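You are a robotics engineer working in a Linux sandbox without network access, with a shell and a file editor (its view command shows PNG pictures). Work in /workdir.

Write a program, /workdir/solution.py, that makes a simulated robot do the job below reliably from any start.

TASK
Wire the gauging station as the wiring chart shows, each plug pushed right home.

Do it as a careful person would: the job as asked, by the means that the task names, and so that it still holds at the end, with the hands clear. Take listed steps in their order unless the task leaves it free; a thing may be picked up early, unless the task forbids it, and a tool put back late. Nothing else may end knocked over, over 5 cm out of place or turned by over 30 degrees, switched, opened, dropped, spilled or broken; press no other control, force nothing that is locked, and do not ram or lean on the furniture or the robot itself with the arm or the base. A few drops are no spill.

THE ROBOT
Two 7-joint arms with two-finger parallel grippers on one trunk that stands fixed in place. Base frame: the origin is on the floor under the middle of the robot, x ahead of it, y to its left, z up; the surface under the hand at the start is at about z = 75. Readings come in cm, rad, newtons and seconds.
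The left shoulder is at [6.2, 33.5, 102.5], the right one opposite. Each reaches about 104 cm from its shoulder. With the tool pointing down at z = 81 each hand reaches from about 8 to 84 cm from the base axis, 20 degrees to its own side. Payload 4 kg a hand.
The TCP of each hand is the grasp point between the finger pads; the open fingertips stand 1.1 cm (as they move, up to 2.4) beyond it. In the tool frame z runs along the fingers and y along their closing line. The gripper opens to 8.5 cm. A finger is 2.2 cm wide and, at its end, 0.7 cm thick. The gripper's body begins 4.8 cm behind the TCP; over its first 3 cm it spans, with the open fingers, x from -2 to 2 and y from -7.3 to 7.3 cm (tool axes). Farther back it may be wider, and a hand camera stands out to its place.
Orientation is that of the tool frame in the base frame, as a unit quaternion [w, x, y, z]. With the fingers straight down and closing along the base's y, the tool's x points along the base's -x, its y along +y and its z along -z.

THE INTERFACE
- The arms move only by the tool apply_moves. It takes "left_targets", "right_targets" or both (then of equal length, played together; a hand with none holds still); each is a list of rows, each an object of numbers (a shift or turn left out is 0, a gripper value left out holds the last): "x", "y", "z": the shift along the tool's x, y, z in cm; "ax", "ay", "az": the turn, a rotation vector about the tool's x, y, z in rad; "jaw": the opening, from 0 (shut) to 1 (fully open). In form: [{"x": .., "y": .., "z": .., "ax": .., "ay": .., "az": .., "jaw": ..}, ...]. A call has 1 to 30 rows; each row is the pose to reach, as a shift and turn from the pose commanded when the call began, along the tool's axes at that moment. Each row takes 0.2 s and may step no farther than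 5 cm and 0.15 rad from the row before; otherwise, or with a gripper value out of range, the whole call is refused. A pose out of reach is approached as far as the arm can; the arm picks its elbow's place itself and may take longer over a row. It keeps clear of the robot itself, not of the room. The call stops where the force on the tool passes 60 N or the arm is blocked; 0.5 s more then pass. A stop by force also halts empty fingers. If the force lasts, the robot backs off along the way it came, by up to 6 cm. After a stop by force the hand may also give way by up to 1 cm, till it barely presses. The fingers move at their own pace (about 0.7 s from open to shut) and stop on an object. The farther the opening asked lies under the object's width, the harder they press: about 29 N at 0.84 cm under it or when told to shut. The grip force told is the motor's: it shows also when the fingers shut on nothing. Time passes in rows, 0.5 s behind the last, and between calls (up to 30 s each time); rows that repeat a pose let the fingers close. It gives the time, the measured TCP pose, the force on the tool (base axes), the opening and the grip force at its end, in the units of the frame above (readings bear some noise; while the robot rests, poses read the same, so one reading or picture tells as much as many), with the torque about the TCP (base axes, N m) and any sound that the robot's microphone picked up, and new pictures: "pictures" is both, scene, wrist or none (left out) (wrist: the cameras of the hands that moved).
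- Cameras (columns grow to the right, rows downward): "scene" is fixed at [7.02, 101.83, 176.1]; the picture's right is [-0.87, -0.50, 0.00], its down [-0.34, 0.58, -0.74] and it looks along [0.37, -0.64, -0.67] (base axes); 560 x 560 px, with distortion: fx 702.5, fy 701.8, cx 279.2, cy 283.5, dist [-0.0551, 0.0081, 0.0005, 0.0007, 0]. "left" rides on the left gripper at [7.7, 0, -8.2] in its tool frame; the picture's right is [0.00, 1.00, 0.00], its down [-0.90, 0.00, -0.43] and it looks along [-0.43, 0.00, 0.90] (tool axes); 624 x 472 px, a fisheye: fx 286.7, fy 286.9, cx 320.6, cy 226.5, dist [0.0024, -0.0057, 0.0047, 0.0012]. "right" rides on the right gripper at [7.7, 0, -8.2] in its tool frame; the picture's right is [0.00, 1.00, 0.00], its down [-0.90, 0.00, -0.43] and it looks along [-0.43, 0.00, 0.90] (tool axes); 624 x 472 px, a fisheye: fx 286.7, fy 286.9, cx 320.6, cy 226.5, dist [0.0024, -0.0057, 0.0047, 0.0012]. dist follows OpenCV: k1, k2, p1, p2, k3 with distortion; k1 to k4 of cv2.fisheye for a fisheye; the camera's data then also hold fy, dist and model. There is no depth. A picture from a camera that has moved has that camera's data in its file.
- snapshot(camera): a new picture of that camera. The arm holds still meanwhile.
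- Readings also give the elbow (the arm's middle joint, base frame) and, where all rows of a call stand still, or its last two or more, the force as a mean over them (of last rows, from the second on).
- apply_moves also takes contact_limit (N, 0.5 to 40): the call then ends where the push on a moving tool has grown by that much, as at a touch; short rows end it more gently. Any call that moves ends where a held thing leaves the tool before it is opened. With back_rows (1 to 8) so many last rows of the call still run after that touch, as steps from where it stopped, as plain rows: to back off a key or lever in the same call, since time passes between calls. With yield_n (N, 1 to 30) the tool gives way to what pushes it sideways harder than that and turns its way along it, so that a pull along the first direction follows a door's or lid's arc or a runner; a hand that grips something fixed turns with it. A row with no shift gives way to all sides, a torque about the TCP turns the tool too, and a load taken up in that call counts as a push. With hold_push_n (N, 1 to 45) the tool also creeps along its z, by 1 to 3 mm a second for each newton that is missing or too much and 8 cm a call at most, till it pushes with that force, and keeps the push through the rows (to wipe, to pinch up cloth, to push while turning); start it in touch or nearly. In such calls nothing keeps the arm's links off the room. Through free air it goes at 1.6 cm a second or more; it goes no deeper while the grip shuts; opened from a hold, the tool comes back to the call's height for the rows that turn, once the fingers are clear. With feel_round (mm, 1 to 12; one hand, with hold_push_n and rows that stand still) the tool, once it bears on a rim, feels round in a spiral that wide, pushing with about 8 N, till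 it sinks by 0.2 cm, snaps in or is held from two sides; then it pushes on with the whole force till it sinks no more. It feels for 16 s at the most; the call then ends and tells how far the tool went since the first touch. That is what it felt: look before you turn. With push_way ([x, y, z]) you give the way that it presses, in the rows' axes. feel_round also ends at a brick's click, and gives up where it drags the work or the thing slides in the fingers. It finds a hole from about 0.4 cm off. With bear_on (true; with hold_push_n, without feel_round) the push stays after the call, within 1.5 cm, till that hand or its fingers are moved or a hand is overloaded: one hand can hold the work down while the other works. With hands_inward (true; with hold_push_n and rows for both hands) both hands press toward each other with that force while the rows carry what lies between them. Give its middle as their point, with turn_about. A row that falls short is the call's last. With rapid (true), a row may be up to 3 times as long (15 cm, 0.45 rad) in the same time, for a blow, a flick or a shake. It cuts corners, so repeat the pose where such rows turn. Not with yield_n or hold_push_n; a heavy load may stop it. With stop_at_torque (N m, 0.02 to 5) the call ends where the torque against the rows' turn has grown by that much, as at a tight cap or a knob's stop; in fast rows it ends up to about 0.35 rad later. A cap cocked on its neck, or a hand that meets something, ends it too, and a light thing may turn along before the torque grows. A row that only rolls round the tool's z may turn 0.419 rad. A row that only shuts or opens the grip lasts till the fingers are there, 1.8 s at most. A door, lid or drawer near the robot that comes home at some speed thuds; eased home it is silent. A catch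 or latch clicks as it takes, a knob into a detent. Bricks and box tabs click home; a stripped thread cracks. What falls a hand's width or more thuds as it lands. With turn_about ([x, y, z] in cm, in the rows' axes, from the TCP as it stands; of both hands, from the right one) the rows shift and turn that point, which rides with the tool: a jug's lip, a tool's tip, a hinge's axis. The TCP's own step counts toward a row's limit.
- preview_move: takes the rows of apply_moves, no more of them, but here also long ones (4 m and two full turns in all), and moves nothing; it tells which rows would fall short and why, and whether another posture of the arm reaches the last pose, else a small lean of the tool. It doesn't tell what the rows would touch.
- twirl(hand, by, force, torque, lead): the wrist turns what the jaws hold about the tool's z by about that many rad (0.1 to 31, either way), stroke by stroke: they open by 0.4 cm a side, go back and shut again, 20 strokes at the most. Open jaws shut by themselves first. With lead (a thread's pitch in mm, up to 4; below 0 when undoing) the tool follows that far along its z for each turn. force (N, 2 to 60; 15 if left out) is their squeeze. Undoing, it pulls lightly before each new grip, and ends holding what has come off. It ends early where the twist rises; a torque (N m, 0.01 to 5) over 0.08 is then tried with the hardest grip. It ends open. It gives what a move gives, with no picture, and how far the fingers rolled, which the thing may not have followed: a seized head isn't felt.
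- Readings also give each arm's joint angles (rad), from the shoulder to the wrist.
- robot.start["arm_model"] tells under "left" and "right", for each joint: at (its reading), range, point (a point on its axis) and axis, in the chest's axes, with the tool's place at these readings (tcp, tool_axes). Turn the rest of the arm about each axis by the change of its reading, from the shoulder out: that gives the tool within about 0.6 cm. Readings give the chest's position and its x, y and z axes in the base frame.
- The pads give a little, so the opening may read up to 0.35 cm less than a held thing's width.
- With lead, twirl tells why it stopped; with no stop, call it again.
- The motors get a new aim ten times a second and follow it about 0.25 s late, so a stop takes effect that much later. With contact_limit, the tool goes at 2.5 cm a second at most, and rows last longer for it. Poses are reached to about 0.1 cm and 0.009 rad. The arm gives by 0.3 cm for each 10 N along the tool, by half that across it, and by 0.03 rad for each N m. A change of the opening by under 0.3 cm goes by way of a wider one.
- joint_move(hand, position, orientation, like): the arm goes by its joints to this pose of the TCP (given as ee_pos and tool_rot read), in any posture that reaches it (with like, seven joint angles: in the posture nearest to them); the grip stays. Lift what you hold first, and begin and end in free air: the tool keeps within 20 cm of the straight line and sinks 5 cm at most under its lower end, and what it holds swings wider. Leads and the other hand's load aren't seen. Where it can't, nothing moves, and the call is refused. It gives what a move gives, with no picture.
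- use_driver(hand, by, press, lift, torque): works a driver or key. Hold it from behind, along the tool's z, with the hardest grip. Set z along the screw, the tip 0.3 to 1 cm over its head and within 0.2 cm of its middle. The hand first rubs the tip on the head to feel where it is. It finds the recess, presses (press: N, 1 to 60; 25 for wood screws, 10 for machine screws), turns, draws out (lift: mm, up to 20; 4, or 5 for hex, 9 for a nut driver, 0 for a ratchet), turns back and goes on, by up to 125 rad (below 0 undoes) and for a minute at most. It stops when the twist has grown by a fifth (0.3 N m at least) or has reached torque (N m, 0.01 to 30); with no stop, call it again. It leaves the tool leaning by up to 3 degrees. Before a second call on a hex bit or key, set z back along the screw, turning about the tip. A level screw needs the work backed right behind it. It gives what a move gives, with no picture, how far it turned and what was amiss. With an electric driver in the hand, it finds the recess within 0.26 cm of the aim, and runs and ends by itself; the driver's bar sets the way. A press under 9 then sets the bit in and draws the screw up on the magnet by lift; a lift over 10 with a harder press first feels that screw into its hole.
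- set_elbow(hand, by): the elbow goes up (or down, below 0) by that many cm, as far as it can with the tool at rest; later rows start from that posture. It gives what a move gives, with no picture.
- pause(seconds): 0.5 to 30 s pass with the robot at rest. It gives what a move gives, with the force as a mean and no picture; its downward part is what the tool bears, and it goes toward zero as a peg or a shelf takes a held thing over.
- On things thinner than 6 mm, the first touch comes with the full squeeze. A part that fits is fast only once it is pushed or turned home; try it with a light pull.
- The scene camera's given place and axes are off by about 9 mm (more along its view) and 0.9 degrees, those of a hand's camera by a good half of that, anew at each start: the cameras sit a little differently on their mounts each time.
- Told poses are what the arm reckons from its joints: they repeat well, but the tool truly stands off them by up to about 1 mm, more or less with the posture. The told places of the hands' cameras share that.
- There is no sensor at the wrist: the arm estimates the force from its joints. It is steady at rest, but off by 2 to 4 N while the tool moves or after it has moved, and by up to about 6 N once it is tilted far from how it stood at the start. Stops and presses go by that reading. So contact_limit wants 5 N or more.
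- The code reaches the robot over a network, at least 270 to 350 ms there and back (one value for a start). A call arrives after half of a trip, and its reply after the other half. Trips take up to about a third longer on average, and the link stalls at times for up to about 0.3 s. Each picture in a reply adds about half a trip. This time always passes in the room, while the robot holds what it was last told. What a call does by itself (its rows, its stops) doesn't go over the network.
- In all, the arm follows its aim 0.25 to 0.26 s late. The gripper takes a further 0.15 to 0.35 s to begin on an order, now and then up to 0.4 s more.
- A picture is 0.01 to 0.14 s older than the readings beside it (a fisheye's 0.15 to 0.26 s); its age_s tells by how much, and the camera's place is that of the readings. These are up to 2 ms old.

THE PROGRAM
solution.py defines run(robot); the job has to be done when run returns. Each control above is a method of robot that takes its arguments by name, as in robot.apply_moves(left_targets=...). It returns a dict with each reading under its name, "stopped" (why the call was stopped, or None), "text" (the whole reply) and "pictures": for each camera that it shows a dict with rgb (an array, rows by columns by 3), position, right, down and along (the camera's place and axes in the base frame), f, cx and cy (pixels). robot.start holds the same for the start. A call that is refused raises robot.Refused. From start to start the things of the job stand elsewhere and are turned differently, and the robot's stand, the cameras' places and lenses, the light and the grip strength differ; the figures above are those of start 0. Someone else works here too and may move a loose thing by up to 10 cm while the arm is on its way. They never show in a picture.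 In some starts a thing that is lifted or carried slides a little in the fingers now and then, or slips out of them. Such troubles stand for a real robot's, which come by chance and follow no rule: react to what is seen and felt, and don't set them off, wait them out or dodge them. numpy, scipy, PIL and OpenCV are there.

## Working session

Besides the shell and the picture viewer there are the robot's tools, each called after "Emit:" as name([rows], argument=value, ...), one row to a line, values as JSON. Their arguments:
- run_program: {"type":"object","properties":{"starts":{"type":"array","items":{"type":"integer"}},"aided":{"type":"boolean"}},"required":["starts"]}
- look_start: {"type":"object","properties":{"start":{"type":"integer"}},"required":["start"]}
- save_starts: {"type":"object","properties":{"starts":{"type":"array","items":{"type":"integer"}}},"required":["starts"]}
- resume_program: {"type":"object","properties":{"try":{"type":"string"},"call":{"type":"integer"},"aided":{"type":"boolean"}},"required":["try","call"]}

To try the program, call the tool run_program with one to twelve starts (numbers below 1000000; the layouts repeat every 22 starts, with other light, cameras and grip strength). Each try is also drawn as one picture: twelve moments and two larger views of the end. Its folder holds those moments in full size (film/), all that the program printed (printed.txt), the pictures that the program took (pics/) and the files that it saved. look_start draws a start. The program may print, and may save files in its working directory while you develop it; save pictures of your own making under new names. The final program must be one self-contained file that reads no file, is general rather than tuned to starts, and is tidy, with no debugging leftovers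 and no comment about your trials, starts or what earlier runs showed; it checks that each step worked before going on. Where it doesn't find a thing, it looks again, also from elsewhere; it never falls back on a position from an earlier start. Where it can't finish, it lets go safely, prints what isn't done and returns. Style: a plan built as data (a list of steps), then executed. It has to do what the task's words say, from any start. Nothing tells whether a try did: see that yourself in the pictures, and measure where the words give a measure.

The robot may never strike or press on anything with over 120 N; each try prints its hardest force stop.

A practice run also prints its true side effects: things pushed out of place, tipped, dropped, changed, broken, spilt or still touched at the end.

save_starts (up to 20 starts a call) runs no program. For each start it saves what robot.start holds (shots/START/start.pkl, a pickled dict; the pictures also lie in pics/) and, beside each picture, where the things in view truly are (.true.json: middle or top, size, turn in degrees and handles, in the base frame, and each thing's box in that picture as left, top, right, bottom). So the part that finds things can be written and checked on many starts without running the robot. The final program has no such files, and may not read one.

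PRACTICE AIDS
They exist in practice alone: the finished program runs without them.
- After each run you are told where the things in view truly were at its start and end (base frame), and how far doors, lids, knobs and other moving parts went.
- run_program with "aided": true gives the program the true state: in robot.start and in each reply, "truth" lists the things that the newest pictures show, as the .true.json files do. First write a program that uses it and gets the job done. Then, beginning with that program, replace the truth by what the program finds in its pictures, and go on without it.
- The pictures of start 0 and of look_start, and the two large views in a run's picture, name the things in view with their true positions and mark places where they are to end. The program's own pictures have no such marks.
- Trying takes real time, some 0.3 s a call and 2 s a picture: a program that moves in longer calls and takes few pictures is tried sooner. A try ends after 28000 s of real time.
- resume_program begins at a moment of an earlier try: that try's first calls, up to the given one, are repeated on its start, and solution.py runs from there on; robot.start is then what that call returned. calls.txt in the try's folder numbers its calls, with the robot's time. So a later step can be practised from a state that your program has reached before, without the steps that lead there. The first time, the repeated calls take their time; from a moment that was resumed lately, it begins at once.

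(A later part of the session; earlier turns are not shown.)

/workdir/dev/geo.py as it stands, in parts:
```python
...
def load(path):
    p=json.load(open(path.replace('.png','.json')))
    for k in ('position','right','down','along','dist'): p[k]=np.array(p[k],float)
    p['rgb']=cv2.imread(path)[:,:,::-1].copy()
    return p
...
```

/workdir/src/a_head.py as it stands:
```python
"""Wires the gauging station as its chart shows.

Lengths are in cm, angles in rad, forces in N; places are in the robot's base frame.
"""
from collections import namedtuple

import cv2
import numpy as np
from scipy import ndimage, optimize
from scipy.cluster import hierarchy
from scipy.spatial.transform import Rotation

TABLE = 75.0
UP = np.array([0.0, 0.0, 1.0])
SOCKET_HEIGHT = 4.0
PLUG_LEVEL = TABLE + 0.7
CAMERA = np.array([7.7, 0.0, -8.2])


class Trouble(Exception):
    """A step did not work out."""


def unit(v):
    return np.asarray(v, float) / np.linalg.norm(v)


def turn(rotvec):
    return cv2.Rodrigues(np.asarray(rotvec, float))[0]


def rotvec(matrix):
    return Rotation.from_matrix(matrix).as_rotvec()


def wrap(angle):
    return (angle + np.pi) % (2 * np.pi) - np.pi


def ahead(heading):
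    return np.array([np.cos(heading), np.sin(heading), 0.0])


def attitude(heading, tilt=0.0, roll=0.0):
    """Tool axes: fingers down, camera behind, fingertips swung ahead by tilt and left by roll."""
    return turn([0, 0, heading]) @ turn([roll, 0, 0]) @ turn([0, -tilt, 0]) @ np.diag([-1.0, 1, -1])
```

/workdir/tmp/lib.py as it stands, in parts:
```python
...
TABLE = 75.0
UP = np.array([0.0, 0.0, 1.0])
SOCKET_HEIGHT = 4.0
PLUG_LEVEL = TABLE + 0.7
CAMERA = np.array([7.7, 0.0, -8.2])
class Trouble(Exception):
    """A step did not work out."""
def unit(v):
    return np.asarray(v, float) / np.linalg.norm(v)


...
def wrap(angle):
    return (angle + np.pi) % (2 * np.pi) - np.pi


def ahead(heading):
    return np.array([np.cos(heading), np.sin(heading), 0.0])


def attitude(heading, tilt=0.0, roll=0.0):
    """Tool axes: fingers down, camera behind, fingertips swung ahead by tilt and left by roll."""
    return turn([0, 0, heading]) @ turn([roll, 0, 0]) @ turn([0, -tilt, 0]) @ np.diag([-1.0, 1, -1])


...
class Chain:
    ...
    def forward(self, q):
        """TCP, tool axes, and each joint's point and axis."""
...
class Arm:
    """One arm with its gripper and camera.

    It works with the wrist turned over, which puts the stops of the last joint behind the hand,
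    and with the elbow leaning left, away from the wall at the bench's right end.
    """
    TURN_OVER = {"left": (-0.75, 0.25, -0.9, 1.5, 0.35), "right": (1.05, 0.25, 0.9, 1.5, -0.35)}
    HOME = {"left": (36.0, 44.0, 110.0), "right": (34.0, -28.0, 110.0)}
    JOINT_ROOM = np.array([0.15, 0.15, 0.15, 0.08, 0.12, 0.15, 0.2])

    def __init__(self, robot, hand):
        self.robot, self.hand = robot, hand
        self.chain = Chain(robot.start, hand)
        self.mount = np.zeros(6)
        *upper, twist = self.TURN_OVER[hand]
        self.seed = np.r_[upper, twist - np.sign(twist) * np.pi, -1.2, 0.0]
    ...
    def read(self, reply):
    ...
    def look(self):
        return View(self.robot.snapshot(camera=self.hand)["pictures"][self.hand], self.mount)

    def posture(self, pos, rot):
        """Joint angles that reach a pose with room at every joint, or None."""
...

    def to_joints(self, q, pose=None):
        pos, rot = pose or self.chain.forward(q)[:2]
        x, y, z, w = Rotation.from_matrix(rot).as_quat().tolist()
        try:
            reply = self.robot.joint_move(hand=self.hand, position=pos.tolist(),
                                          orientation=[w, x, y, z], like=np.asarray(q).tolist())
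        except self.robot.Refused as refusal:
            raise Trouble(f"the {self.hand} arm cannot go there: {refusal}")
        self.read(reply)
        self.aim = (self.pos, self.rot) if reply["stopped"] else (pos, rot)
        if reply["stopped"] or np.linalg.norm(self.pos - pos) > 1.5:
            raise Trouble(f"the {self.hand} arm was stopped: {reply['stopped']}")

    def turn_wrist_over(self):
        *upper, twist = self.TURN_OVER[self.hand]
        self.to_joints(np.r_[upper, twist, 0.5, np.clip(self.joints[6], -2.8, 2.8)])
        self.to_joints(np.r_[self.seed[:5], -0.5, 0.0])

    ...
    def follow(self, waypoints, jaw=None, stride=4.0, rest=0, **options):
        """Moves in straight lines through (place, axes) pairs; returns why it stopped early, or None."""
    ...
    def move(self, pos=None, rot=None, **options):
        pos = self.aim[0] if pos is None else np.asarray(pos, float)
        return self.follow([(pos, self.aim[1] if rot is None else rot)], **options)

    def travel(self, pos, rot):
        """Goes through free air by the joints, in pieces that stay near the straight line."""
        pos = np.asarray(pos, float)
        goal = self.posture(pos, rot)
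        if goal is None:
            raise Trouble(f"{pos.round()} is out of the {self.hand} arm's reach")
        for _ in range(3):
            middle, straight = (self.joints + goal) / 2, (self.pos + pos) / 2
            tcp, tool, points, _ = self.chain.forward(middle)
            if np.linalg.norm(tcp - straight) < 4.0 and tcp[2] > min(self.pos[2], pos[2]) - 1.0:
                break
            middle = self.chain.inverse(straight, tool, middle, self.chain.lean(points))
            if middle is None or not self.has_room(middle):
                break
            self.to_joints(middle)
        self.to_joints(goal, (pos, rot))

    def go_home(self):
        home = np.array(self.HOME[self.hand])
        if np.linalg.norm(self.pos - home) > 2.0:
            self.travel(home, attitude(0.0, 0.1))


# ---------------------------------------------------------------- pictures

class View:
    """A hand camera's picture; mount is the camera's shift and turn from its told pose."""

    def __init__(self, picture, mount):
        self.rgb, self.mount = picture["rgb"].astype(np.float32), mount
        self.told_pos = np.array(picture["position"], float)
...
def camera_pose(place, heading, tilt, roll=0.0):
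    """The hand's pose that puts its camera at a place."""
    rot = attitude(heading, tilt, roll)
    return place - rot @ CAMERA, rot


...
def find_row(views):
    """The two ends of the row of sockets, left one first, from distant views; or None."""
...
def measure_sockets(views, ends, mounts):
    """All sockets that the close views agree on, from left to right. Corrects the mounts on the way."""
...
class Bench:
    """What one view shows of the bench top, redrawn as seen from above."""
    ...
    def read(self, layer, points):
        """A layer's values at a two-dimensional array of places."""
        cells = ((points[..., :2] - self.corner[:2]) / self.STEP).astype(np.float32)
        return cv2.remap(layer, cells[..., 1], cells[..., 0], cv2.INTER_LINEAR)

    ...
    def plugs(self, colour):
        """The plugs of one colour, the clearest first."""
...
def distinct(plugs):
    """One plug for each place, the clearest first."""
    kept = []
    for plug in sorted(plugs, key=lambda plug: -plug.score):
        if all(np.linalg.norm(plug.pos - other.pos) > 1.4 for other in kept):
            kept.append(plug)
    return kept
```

```bash
cd /workdir && python - <<'EOF'
s=open('src/b_arm.py').read()
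a=s.index('    def travel'); 
s=s[:a]+'''    def travel(self, pos, rot):
        """Goes through free air by the joints, in pieces that stay near the straight line."""
        pos = np.asarray(pos, float)
        goal = self.posture(pos, rot)
        if goal is None:
            raise Trouble(f"{pos.round()} is out of the {self.hand} arm's reach")
        for _ in range(3):
            straight = (self.pos + pos) / 2
            tcp, tool, _, _ = self.chain.forward((self.joints + goal) / 2)
            if np.linalg.norm(tcp - straight) < 5.0 and tcp[2] > min(self.pos[2], pos[2]) - 1.0:
                break
            middle = self.posture(straight, tool)
            if middle is None or not self.to_joints(middle):
                break
        if not self.to_joints(goal, (pos, rot)) and self.move(pos, rot):
            raise Trouble(f"the {self.hand} arm finds no way to {pos.round()}")

    def rise(self, height=SAFE):
        """Goes straight up to where the hand is clear of the station and the leads."""
        if self.pos[2] < height - 1.0:
            self.move(np.r_[self.aim[0][:2], height])

    def go_home(self):
        home = np.array(self.HOME[self.hand])
        if np.linalg.norm(self.pos - home) > 2.0:
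            self.rise()
            self.travel(home, attitude(0.0, 0.3))


'''
s=s.replace('''    def to_joints(self, q, pose=None):
''','''    def to_joints(self, q, pose=None):
        """Goes to joint angles; False where the robot knows no way there."""
''').replace('''        except self.robot.Refused as refusal:
            raise Trouble(f"the {self.hand} arm cannot go there: {refusal}")
''','''        except self.robot.Refused:
            return False
''').replace('''was stopped: {reply['stopped']}")
''','''was stopped: {reply['stopped']}")
        return True
''').replace('{"left": (36.0, 44.0, 110.0), "right": (34.0, -28.0, 110.0)}','{"left": (42.0, 54.0, 108.0), "right": (42.0, -35.0, 108.0)}')
open('src/b_arm.py','w').write(s)
s=open('src/d_station.py').read()
s+='''class Station:
    """The row of sockets. Places before it are told as along (to the right), out (from the panels) and up."""

    def __init__(self, first, last, sockets=None):
        self.sockets = sockets or {}
        self.origin = np.r_[first[:2], TABLE]
        self.length = np.linalg.norm((last - first)[:2])
        self.right = unit((last - first) * [1, 1, 0])
        self.into = np.cross(UP, self.right)
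        self.heading = np.arctan2(self.into[1], self.into[0])

    def place(self, along, out, up=0.0):
        return self.origin + along * self.right - out * self.into + up * UP

    def coordinates(self, points):
        offset = np.asarray(points) - self.origin
        return offset @ self.right, -offset @ self.into, offset[..., 2]

    def beside(self, along):
        """Whether a place along the row lies beyond the instruments."""
        return (along < -3.2) | (along > self.length + 4.0)

    def on_bench(self, points):
        along, out, _ = self.coordinates(points)
        return ((out > np.where(self.beside(along), -6.0, 0.3)) & (out < 37.0)
                & (along > -25.0) & (along < self.length + 25.0))

    def blocks(self, points):
        """Whether any of the points lies in or right at an instrument."""
        along, out, up = self.coordinates(points)
        return (~self.beside(along) & (((out < 0.3) & (up < 7.4)) | ((out < -1.6) & (up < 18.0)))).any()


'''
open('src/d_station.py','w').write(s)
s=open('src/e_plugs.py').read()
s=s.replace("FLOOR","0.6").replace("> 1.4 for other","> 2.0 for other")
open('src/e_plugs.py','w').write(s)
EOF
sed -i 's/^PLUG_LEVEL = TABLE + 0.7/PLUG_LEVEL = TABLE + 0.7\nSAFE = TABLE + 16.0/' src/a_head.py
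cat > tmp/run2.py <<'EOF'
NAMES=["A","B","C","D","1","2","3","4","unit LAMP","unit START","lamp","sensor"]
TILT=0.2
def setup(robot):
    arms={h:Arm(robot,h) for h in ('left','right')}
    L,R=arms['left'],arms['right']
    views=[]
    for a,y in ((L,27),(R,-22)):
        a.turn_wrist_over()
        a.travel(*camera_pose(np.array([35,y,112.]),0,0.35)); views.append(a.look())
    ends=find_row(views); st=Station(*ends)
    views=[]
    for a,o in ((L,R),(R,L)):
        o.go_home()
        for f,az,el,roll in ((0.2,-0.55,0.72,0),(0.05,0,0.9,0),(0.2,0,0.8,-0.3),(0.42,0,0.75,0.3),(0.3,0.55,0.72,0)):
            if a is R: f,az,roll=1-f,-az,-roll
            t=st.place(f*st.length,0,4); h=st.heading+az
            ray=ahead(h)*np.cos(el)-UP*np.sin(el)
            a.travel(*camera_pose(t-24*ray,h,np.pi/2-el-0.4,roll)); views.append(a.look())
    S=measure_sockets(views,ends,[L.mount,R.mount])
    R.go_home()
    return L,R,Station(S[0],S[-1],dict(zip(NAMES,S)))
def survey(a,st,along):
    a.rise(); a.travel(*camera_pose(st.place(along,22,33),st.heading,0.1))
    return Bench(a.look(),st,st.place(along,16),(22,38))
def grasp_pose(p,clear=0.15):
    rot=attitude(p.heading,TILT)
    tip=p.pos-ahead(p.heading)*0.15; tip[2]=TABLE+clear+1.1*np.sin(TILT)
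    return tip-2.4*rot[:,2],rot
def pick(a,st,p):
    pos,rot=grasp_pose(p); a.rise(); a.travel(np.r_[pos[:2],SAFE],rot)
    for _ in range(3):
        a.move(pos+6*UP,rot,jaw=2.6,rest=2)
        b=Bench(a.look(),st,p.pos,(12,12)); q=min(b.plugs(p.colour),key=lambda q:np.linalg.norm(q.pos-p.pos))
        print('hover',q,q.pos-p.pos)
        done=np.linalg.norm(q.pos-p.pos)<1 and abs(wrap(q.heading-p.heading))<0.15
        p=q; pos,rot=grasp_pose(p)
        if done: break
    a.move(pos+3*UP,rot)
    s=a.move(pos+0.7*UP,stride=0.5,contact_limit=8) or a.move(pos,stride=0.12,contact_limit=6)
    a.move(jaw=0,rest=3); print('closed',s,a.width,a.force)
    off=a.rot.T@(p.pos-a.pos); off[1]=0
    a.rise(); a.look()
    return off
def insert(a,st,off,name):
    sock=st.sockets[name]
    for roll in (0,0.2,0.35):
        rot=attitude(st.heading,TILT,roll*(1 if a.hand=='right' else -1))
        pos=sock-st.into*3.7-rot@off
        if a.posture(pos,rot) is not None: break
    a.travel(pos+9*UP-3*st.into,rot); a.look()
    s=a.follow([(pos+5*UP,rot),(pos,rot)],stride=0.5,contact_limit=8)
    s=a.move(rest=2,hold_push_n=20,feel_round=5,push_way=(rot.T@st.into).tolist())
    print('insert',name,s,'snap' in a.text,sock-(a.pos+a.rot@off))
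    a.move(jaw=2.5,rest=3); a.move(a.pos+4*UP-0.5*st.into); a.rise(); a.look()
def run(robot):
    L,R,st=setup(robot)
    for colour,a,along,s1,a2,s2,spot in (('red',L,7,'2',L,'A',(-6,24)),('yellow',L,7,'4',L,'B',(0,26)),('black',R,57,'unit START',R,'sensor',(70,22))):
        (R if a is L else L).go_home()
        b=survey(a,st,along); P=b.plugs(colour); print(P)
        P=[p for p in P if st.coordinates(p.pos)[1]>6.2 or st.beside(st.coordinates(p.pos)[0]+2)]
        if not P: continue
        p=max(P,key=lambda p:p.pos[1]*(1 if a is L else -1))
        off=pick(a,st,p)
        spot=st.place(*spot); print('spot',spot)
        top=spot+st.into*5+UP*60; rot=attitude(st.heading,0.6)
        a.travel(top,rot); robot.snapshot(camera='scene'); a.look(); robot.pause(seconds=2); a.look()
        end=st.sockets[s1]-st.into*9+UP*12
        way=[]
        for f in (0.15,0.3,0.5,0.75,1.0):
            h=spot+(end-spot)*f; d=np.linalg.norm((h-spot)[:2]); h[2]=TABLE+60-(60-16)*f
            way.append((h,attitude(st.heading,0.6-0.4*f)))
        a.move(top-6*UP,stride=2); robot.snapshot(camera='scene'); a.look()
        print(a.follow(way[1:],stride=2.5)); robot.snapshot(camera='scene')
        insert(a,st,off,s1)
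        b=survey(a2,st,st.coordinates(spot)[0]); P=b.plugs(colour); print(P)
        P=[p for p in P if np.linalg.norm(p.pos-st.sockets[s1])>10]
        off=pick(a2,st,P[0]); insert(a2,st,off,s2)
    L.go_home(); survey(R,st,55); R.go_home(); survey(L,st,15); L.go_home()
EOF
cat src/[a-e]_*.py > tmp/lib.py; cat tmp/lib.py tmp/run2.py dev/wrap.py > solution.py
cat > tmp/t4.py <<'EOF'
import sys,pickle,time
exec(open('tmp/lib.py').read())
np.set_printoptions(precision=2,suppress=True,linewidth=200)
class Rb: start=pickle.load(open('shots/3/start.pkl','rb'))
L,R=Arm(Rb,'left'),Arm(Rb,'right')
for a in (L,R):
    q=a.posture(np.array(a.HOME[a.hand]),attitude(0,0.3)); print(q,a.chain.forward(q)[2][3])
for tilt in (0.3,0.6,0.9):
  print('hang tilt',tilt)
  for x in (35,42,50,58):
    for a in (L,R):
        print(x,a.hand[0],''.join('.' if (q:=a.posture(np.array([x,y,135.]),attitude(0,tilt))) is None else ('#' if np.hypot(*(a.chain.forward(q)[2][3][:2]-[-5,0]))>18 else 'm') for y in range(60,-65,-5)),end='   ')
    print()
for fx in (61.5,66.5,71.5):
    for roll in (0,0.2,0.35):
        print(fx,roll,[f([y for y in range(-40,41) if a.posture(np.array([fx-2.3,y,81.]),attitude(0,0.2,s*roll)) is not None]) for a,s,f in ((L,-1,min),(R,1,max))])
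EOF
python tmp/t4.py
```

```text
[-1.74  0.36 -1.44  1.68 -2.86 -1.13  0.27] [  2.58  46.81 142.11]
[ 1.97  0.2   2.31  1.9   2.87 -1.1   0.42] [  3.99 -24.09 143.59]
hang tilt 0.3
35 l .........................   35 r .........................   
42 l .........................   42 r .........................   
50 l .........................   50 r .........................   
58 l .........................   58 r .........................   
hang tilt 0.6
35 l ###########..............   35 r ...........m....###m..#..   
42 l #############............   42 r ...........#mmm##########   
50 l ############.............   50 r ............#############   
58 l .##########..............   58 r ..............##########.   
hang tilt 0.9
35 l ......##########.........   35 r .......................##   
42 l ..##############.........   42 r ................###m#####   
50 l ###############..........   50 r ............mmmm#########   
58 l ##############...........   58 r ...........#mm###########   
61.5 0 [-20, 20]
61.5 0.2 [-26, 26]
61.5 0.35 [-31, 31]
66.5 0 [-15, 15]
66.5 0.2 [-21, 22]
66.5 0.35 [-26, 26]
71.5 0 [-9, 10]
71.5 0.2 [-15, 16]
71.5 0.35 [-20, 20]
```

```bash
cd /workdir; ls; ls src dev tmp runs; wc -l src/*; cat src/a_head.py src/b_arm.py
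```

```text
dev
pics
runs
shots
solution.py
src
start0
tmp
dev:
base.py
geo.py
kin.py
mont.py
wrap.py

runs:
002_start1
004_start0
005_start0
006_start0
007_start0
008_start0
009_start18
009_start3
009_start7
009_start9
010_start0
010_start1
010_start10
010_start11
010_start2
010_start3
010_start4
010_start5
010_start6
010_start7
010_start8
010_start9
011_start12
011_start13
011_start14
011_start15
011_start16
011_start17
011_start18
011_start19
011_start20
011_start21

src:
a_head.py
b_arm.py
c_view.py
d_station.py
e_plugs.py

tmp:
a.png
cal.pkl
lib.py
lib2.py
m0.png
m1.png
run1.py
run2.py
st.py
t.py
t1.py
t2.py
t3.py
t4.py
t5.py
t6.py
t7.py
t8.py
   49 src/a_head.py
  184 src/b_arm.py
   65 src/c_view.py
  133 src/d_station.py
  104 src/e_plugs.py
  535 total
"""Wires the gauging station as its chart shows.

Lengths are in cm, angles in rad, forces in N; places are in the robot's base frame.
"""
from collections import namedtuple

import cv2
import numpy as np
from scipy import ndimage, optimize
from scipy.cluster import hierarchy
from scipy.spatial.transform import Rotation

TABLE = 75.0
UP = np.array([0.0, 0.0, 1.0])
SOCKET_HEIGHT = 4.0
PLUG_LEVEL = TABLE + 0.7
SAFE = TABLE + 16.0
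CAMERA = np.array([7.7, 0.0, -8.2])


class Trouble(Exception):
    """A step did not work out."""


def unit(v):
    return np.asarray(v, float) / np.linalg.norm(v)


def turn(rotvec):
    return cv2.Rodrigues(np.asarray(rotvec, float))[0]


def rotvec(matrix):
    return Rotation.from_matrix(matrix).as_rotvec()


def wrap(angle):
    return (angle + np.pi) % (2 * np.pi) - np.pi


def ahead(heading):
    return np.array([np.cos(heading), np.sin(heading), 0.0])


def attitude(heading, tilt=0.0, roll=0.0):
    """Tool axes: fingers down, camera behind, fingertips swung ahead by tilt and left by roll."""
    return turn([0, 0, heading]) @ turn([roll, 0, 0]) @ turn([0, -tilt, 0]) @ np.diag([-1.0, 1, -1])


# ---------------------------------------------------------------- arms

class Chain:
    """Kinematics of one arm."""

    def __init__(self, start, hand):
        model = start["arm_model"][hand]
        chest, origin = np.array(start["chest axes"]).T, np.array(start["chest position"])
        self.rest, self.limit = np.array(model["at"]), np.array(model["range"])
        self.points = np.array(model["point"]) @ chest.T + origin
        self.axes = np.array([unit(chest @ axis) for axis in model["axis"]])
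        self.tcp = chest @ model["tcp"] + origin
        self.tool = Rotation.from_matrix(chest @ np.array(model["tool_axes"]).T).as_matrix()

    def forward(self, q):
        """TCP, tool axes, and each joint's point and axis."""
        rot, shift, points, axes = np.eye(3), np.zeros(3), [], []
        for point, axis, angle in zip(self.points, self.axes, np.asarray(q) - self.rest):
            points.append(rot @ point + shift)
            axes.append(rot @ axis)
            rot = rot @ turn(axis * angle)
            shift = points[-1] - rot @ point
        return rot @ self.tcp + shift, rot @ self.tool, np.array(points), np.array(axes)

    @staticmethod
    def lean(points):
        """How far the elbow is swung to the left about the line from shoulder to wrist."""
        line = unit(points[5] - points[1])
        left = unit([-line[1], line[0], 0.0])
        elbow = points[3] - points[1]
        return np.arctan2(elbow @ left, elbow @ np.cross(line, left))

    def inverse(self, pos, rot, seed, lean):
        """Joint angles near seed for a pose and an elbow lean, or None."""
        q = np.array(seed, float)
        for _ in range(40):
            tcp, tool, points, axes = self.forward(q)
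            now = self.lean(points)
            error = np.r_[(pos - tcp) / 30, rotvec(rot @ tool.T), lean - now]
            if np.abs(error).max() < 2e-3:
                return wrap(q)
            jac = np.vstack([np.cross(axes, tcp - points).T / 30, axes.T, np.zeros(7)])
            for i in range(4):
                moved = points.copy()
                moved[i + 1:] += 1e-4 * np.cross(axes[i], points[i + 1:] - points[i])
                jac[6, i] = (self.lean(moved) - now) / 1e-4
            step = np.linalg.solve(jac.T @ jac + 1e-4 * np.eye(7), jac.T @ error)
            q += step * min(1.0, 0.4 / np.abs(step).max())
        return None


class Arm:
    """One arm with its gripper and camera.

    It works with the wrist turned over, which puts the stops of the last joint behind the hand,
    and with the elbow leaning left, away from the wall at the bench's right end.
    """
    TURN_OVER = {"left": (-0.75, 0.25, -0.9, 1.5, 0.35), "right": (1.05, 0.25, 0.9, 1.5, -0.35)}
    HOME = {"left": (42.0, 54.0, 108.0), "right": (42.0, -35.0, 108.0)}
    JOINT_ROOM = np.array([0.15, 0.15, 0.15, 0.08, 0.12, 0.15, 0.2])

    def __init__(self, robot, hand):
        self.robot, self.hand = robot, hand
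        self.chain = Chain(robot.start, hand)
        self.mount = np.zeros(6)
        *upper, twist = self.TURN_OVER[hand]
        self.seed = np.r_[upper, twist - np.sign(twist) * np.pi, -1.2, 0.0]
        self.read(robot.start)
        self.aim = self.pos, self.rot

    def read(self, reply):
        w, x, y, z = reply[self.hand + "_tool_rot"]
        self.rot = Rotation.from_quat([x, y, z, w]).as_matrix()
        self.pos = np.array(reply[self.hand + "_ee_pos"], float)
        self.force = np.array(reply[self.hand + "_wrist_force"], float)
        self.width = reply[self.hand + "_gripper_width"]
        self.joints = np.array(reply[self.hand + "_joint angles"], float)
        self.text = reply["text"]

    def look(self):
        return View(self.robot.snapshot(camera=self.hand)["pictures"][self.hand], self.mount)

    def posture(self, pos, rot):
        """Joint angles that reach a pose with room at every joint, or None."""
        chain = self.chain
        wrist = pos - rot[:, 2] * np.linalg.norm(chain.tcp - chain.points[5])
        if np.linalg.norm(wrist - chain.points[1]) > 72.0:
            return None
        for lean in (0.3, 0.5, 0.75, 1.0):
            q = chain.inverse(pos, rot, self.seed, lean)
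            if q is None:
                continue
            if q[5] > 0:
                q[4:] = wrap(q[4] + np.pi), -q[5], wrap(q[6] + np.pi)
            if self.has_room(q) and q[4] * self.seed[4] > 0 and q[1] > 0 and q[5] < -0.3:
                return q
        return None

    def has_room(self, q):
        return (np.minimum(q - self.chain.limit[:, 0], self.chain.limit[:, 1] - q) > self.JOINT_ROOM).all()

    def to_joints(self, q, pose=None):
        """Goes to joint angles; False where the robot knows no way there."""
        pos, rot = pose or self.chain.forward(q)[:2]
        x, y, z, w = Rotation.from_matrix(rot).as_quat().tolist()
        try:
            reply = self.robot.joint_move(hand=self.hand, position=pos.tolist(),
                                          orientation=[w, x, y, z], like=np.asarray(q).tolist())
        except self.robot.Refused:
            return False
        self.read(reply)
        self.aim = (self.pos, self.rot) if reply["stopped"] else (pos, rot)
        if reply["stopped"] or np.linalg.norm(self.pos - pos) > 1.5:
            raise Trouble(f"the {self.hand} arm was stopped: {reply['stopped']}")
        return True

    def turn_wrist_over(self):
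        *upper, twist = self.TURN_OVER[self.hand]
        self.to_joints(np.r_[upper, twist, 0.5, np.clip(self.joints[6], -2.8, 2.8)])
        self.to_joints(np.r_[self.seed[:5], -0.5, 0.0])

    def rows(self, path, jaw=None):
        """Rows for apply_moves through a list of poses."""
        pos, rot = self.aim
        rows = [dict(zip(("x", "y", "z", "ax", "ay", "az"),
                         np.r_[rot.T @ (p - pos), rotvec(rot.T @ r)].tolist())) for p, r in path]
        return [dict(row, jaw=jaw / 8.5) for row in rows] if jaw is not None else rows

    def follow(self, waypoints, jaw=None, stride=4.0, rest=0, **options):
        """Moves in straight lines through (place, axes) pairs; returns why it stopped early, or None."""
        path, (pos, rot) = [], self.aim
        for goal, goal_rot in waypoints:
            spin = rotvec(rot.T @ goal_rot)
            n = int(np.ceil(max(np.linalg.norm(goal - pos) / stride, np.linalg.norm(spin) / 0.13, 1)))
            path += [(pos + (goal - pos) * i / n, rot @ turn(spin * i / n)) for i in range(1, n + 1)]
            pos, rot = path[-1]
        path += path[-1:] * rest
        while path:
            n = next((i for i, (_, r) in enumerate(path[:30])
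                      if np.linalg.norm(rotvec(self.aim[1].T @ r)) > 2.0), 30)
            part, path = path[:n], path[n:]
            reply = self.robot.apply_moves(**{self.hand + "_targets": self.rows(part, jaw)}, **options)
            self.read(reply)
            self.aim = part[-1]
            short = (np.linalg.norm(self.pos - self.aim[0]) > 2.0
                     or np.linalg.norm(rotvec(self.rot.T @ self.aim[1])) > 0.08 or "short" in self.text)
            if reply["stopped"] or short or "hold_push_n" in options:
                self.aim = self.pos, self.rot
                return reply["stopped"] or ("fell short" if short else None)
        return None

    def move(self, pos=None, rot=None, **options):
        pos = self.aim[0] if pos is None else np.asarray(pos, float)
        return self.follow([(pos, self.aim[1] if rot is None else rot)], **options)

    def travel(self, pos, rot):
        """Goes through free air by the joints, in pieces that stay near the straight line."""
        pos = np.asarray(pos, float)
        goal = self.posture(pos, rot)
        if goal is None:
            raise Trouble(f"{pos.round()} is out of the {self.hand} arm's reach")
        for _ in range(3):
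            straight = (self.pos + pos) / 2
            tcp, tool, _, _ = self.chain.forward((self.joints + goal) / 2)
            if np.linalg.norm(tcp - straight) < 5.0 and tcp[2] > min(self.pos[2], pos[2]) - 1.0:
                break
            middle = self.posture(straight, tool)
            if middle is None or not self.to_joints(middle):
                break
        if not self.to_joints(goal, (pos, rot)) and self.move(pos, rot):
            raise Trouble(f"the {self.hand} arm finds no way to {pos.round()}")

    def rise(self, height=SAFE):
        """Goes straight up to where the hand is clear of the station and the leads."""
        if self.pos[2] < height - 1.0:
            self.move(np.r_[self.aim[0][:2], height])

    def go_home(self):
        home = np.array(self.HOME[self.hand])
        if np.linalg.norm(self.pos - home) > 2.0:
            self.rise()
            self.travel(home, attitude(0.0, 0.3))
```

```bash
cd /workdir; cat src/c_view.py src/d_station.py
```

```text
# ---------------------------------------------------------------- pictures

class View:
    """A hand camera's picture; mount is the camera's shift and turn from its told pose."""

    def __init__(self, picture, mount):
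        self.rgb, self.mount = picture["rgb"].astype(np.float32), mount
        self.told_pos = np.array(picture["position"], float)
        self.told_axes = np.array([picture["right"], picture["down"], picture["along"]], float)
        self.focal = np.array([picture["f"], picture["fy"]])
        self.centre = np.array([picture["cx"], picture["cy"]])
        self.lens = np.r_[picture["dist"][::-1], 1.0]

    @property
    def pos(self):
        return self.told_pos + self.told_axes.T @ self.mount[:3]

    @property
    def axes(self):
        return turn(self.mount[3:]).T @ self.told_axes

    def project(self, points):
        local = (np.asarray(points, float) - self.pos) @ self.axes.T
        radius = np.hypot(local[..., 0], local[..., 1]) + 1e-9
        angle = np.arctan2(radius, local[..., 2])
        bent = angle * np.polyval(self.lens, angle * angle)
        return self.centre + self.focal * local[..., :2] * (bent / radius)[..., None]

    def locate(self, pixels, height):
        """The points at a given height that pixels show."""
        flat = (pixels - self.centre) / self.focal
        angle = bent = np.linalg.norm(flat, axis=-1, keepdims=True) + 1e-9
        for _ in range(3):
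            angle = bent / np.polyval(self.lens, angle * angle)
        rays = np.concatenate([flat / bent * np.sin(angle), np.cos(angle)], axis=-1) @ self.axes
        return self.pos + rays * (height - self.pos[2]) / rays[..., 2:]

    def sample(self, points):
        """Colours at a two-dimensional array of points."""
        return cv2.remap(self.rgb, self.project(points).astype(np.float32), None, cv2.INTER_LINEAR)


def grid(origin, first, a, second, b):
    """The points origin + a[i] * first + b[j] * second."""
    return origin + a[:, None, None] * np.asarray(first) + b[None, :, None] * np.asarray(second)


def peaks(score, size, floor):
    """Indices of the local maxima over floor, best first."""
    found = np.argwhere((score == ndimage.maximum_filter(score, size)) & (score > floor))
    return sorted(map(tuple, found), key=lambda index: -score[index])


def vertex(values):
    """Where the parabola through three neighbouring values peaks, in steps from the middle one."""
    before, middle, after = values
    return (before - after) / (2 * (before - 2 * middle + after) - 1e-9)


def camera_pose(place, heading, tilt, roll=0.0):
    """The hand's pose that puts its camera at a place."""
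    rot = attitude(heading, tilt, roll)
    return place - rot @ CAMERA, rot


# ---------------------------------------------------------------- the station

def ring_pattern(hole, panel, step, blur):
    """A socket from the front: dark hole, light ring, dark rim, then the panel's shade."""
    ticks = np.arange(-round(1.1 / step), round(1.1 / step) + 1) * step
    radius = np.hypot(*np.meshgrid(ticks, ticks))
    shade = np.select([radius < hole, radius < 0.78, radius < 0.88], [0.05, 1.0, 0.1], panel)
    return cv2.GaussianBlur(shade.astype(np.float32), (0, 0), blur / step)


def find_row(views):
    """The two ends of the row of sockets, left one first, from distant views; or None."""
    xs, ys = np.arange(40.0, 90.0, 0.2), np.arange(70.0, -70.0, -0.1)
    pattern, spots = ring_pattern(0.28, 0.2, 0.1, 0.15), []
    for view in views:
        strips = (view.sample(grid([x, 0, TABLE + SOCKET_HEIGHT], UP, np.arange(-11, 12) * 0.1, [0, 1, 0], ys))
                  for x in xs)
        score = np.array([cv2.matchTemplate(s.mean(2), pattern, cv2.TM_CCOEFF_NORMED)[0] for s in strips])
        spots += [(xs[i], ys[j + 11], score[i, j]) for i, j in peaks(score, (25, 25), 0.8)[:12]]
    best, best_score = None, 0.0
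    places, scores = np.array(spots).reshape(-1, 3)[:, :2], np.array(spots).reshape(-1, 3)[:, 2]
    for a in places:
        for b in places:
            if a[1] - b[1] < 30.0:
                continue
            along = unit(b - a)
            near = np.abs((places - a) @ [along[1], -along[0]]) < 1.2
            if near.sum() >= 5 and scores[near].sum() > best_score:
                best, best_score = places[near], scores[near].sum()
    if best is None:
        return None
    line = np.polyfit(best[:, 1], best[:, 0], 1)
    return [np.array([np.polyval(line, y), y, TABLE + SOCKET_HEIGHT]) for y in (best[:, 1].max(), best[:, 1].min())]


def find_rings(view, ends):
    """The pixels of the sockets that a close view shows in the row between ends."""
    step, left = 0.05, unit(ends[0] - ends[1])
    us, vs = np.arange(-15.0, np.linalg.norm(ends[0] - ends[1]) + 15.0, step), np.arange(-3.0, 3.0, step)
    points = grid(ends[1], UP, vs, left, us)
    image = view.sample(points)
    grey = image.mean(2)
    score = np.max([cv2.matchTemplate(grey, ring_pattern(hole, panel, step, 0.08), cv2.TM_CCOEFF_NORMED)
                    for hole in (0.24, 0.38) for panel in (0.15, 0.6, 0.95)], axis=0)
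    margin, rings = (len(vs) - len(score)) // 2, []
    for i, j in peaks(score, (len(vs) * 2, 61), 0.8):
        if not (0 < i < score.shape[0] - 1 and 0 < j < score.shape[1] - 1):
            continue
        point = points[i + margin, j + margin]
        if np.linalg.norm(point - view.pos) > 36.0 or abs(unit(point - view.pos) @ left) > 0.75:
            continue
        if grey[i:i + 2 * margin, j:j + 2 * margin].min() > 0:
            point = point + (vertex(score[i - 1:i + 2, j]) * UP + vertex(score[i, j - 1:j + 2]) * left) * step
            rings.append(view.project(point))
    return rings


def adjust(mounts, start, misfit):
    """Fits the cameras' mounts, in place, and further unknowns; returns the latter."""
    def errors(x):
        for mount, values in zip(mounts, x[:12].reshape(2, 6)):
            mount[:] = values
        return np.r_[misfit(x[12:]), x[:12] / np.tile(np.repeat([0.6, 0.01], 3), 2)]

    fit = optimize.least_squares(errors, np.r_[np.ravel(mounts), np.ravel(start)], loss="soft_l1", x_scale="jac")
    errors(fit.x)
    return fit.x[12:]


def measure_sockets(views, ends, mounts):
    """All sockets that the close views agree on, from left to right. Corrects the mounts on the way."""
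    height = TABLE + SOCKET_HEIGHT
    rings = {view: np.array(pixels) for view in views if len(pixels := find_rings(view, ends)) > 1}
    if len(rings) < 4:
        return []

    def located():
        return np.vstack([view.locate(pixels, height) for view, pixels in rings.items()])

    def off_line(line):
        x, y, _ = located().T
        return (x - np.polyval(line, y)) / 0.3

    def off_picture(places):
        places, errors = places.reshape(-1, 3), []
        for (view, pixels), shown in zip(rings.items(), np.split(numbers, breaks)):
            errors.append(view.project(places[shown]) - pixels)
        return np.r_[np.vstack(errors).ravel(), (places[:, 2] - height) / 0.2]

    adjust(mounts, [0.0, ends[0][0]], off_line)
    breaks = np.cumsum([len(pixels) for pixels in rings.values()])[:-1]
    for _ in range(3):
        points = located()
        numbers = hierarchy.fclusterdata(points, 2.2, "distance", method="average") - 1
        guesses = [np.median(points[numbers == k], axis=0) for k in range(numbers.max() + 1)]
        places = adjust(mounts, guesses, off_picture).reshape(-1, 3)
    good = np.linalg.norm(located() - places[numbers], axis=1) < 0.4
    return sorted((place for k, place in enumerate(places) if good[numbers == k].sum() >= 2), key=lambda p: -p[1])


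class Station:
    """The row of sockets. Places before it are told as along (to the right), out (from the panels) and up."""

    def __init__(self, first, last, sockets=None):
        self.sockets = sockets or {}
        self.origin = np.r_[first[:2], TABLE]
        self.length = np.linalg.norm((last - first)[:2])
        self.right = unit((last - first) * [1, 1, 0])
        self.into = np.cross(UP, self.right)
        self.heading = np.arctan2(self.into[1], self.into[0])

    def place(self, along, out, up=0.0):
        return self.origin + along * self.right - out * self.into + up * UP

    def coordinates(self, points):
        offset = np.asarray(points) - self.origin
        return offset @ self.right, -offset @ self.into, offset[..., 2]

    def beside(self, along):
        """Whether a place along the row lies beyond the instruments."""
        return (along < -3.2) | (along > self.length + 4.0)

    def on_bench(self, points):
        along, out, _ = self.coordinates(points)
        return ((out > np.where(self.beside(along), -6.0, 0.3)) & (out < 37.0)
                & (along > -25.0) & (along < self.length + 25.0))

    def blocks(self, points):
        """Whether any of the points lies in or right at an instrument."""
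        along, out, up = self.coordinates(points)
        return (~self.beside(along) & (((out < 0.3) & (up < 7.4)) | ((out < -1.6) & (up < 18.0)))).any()
```

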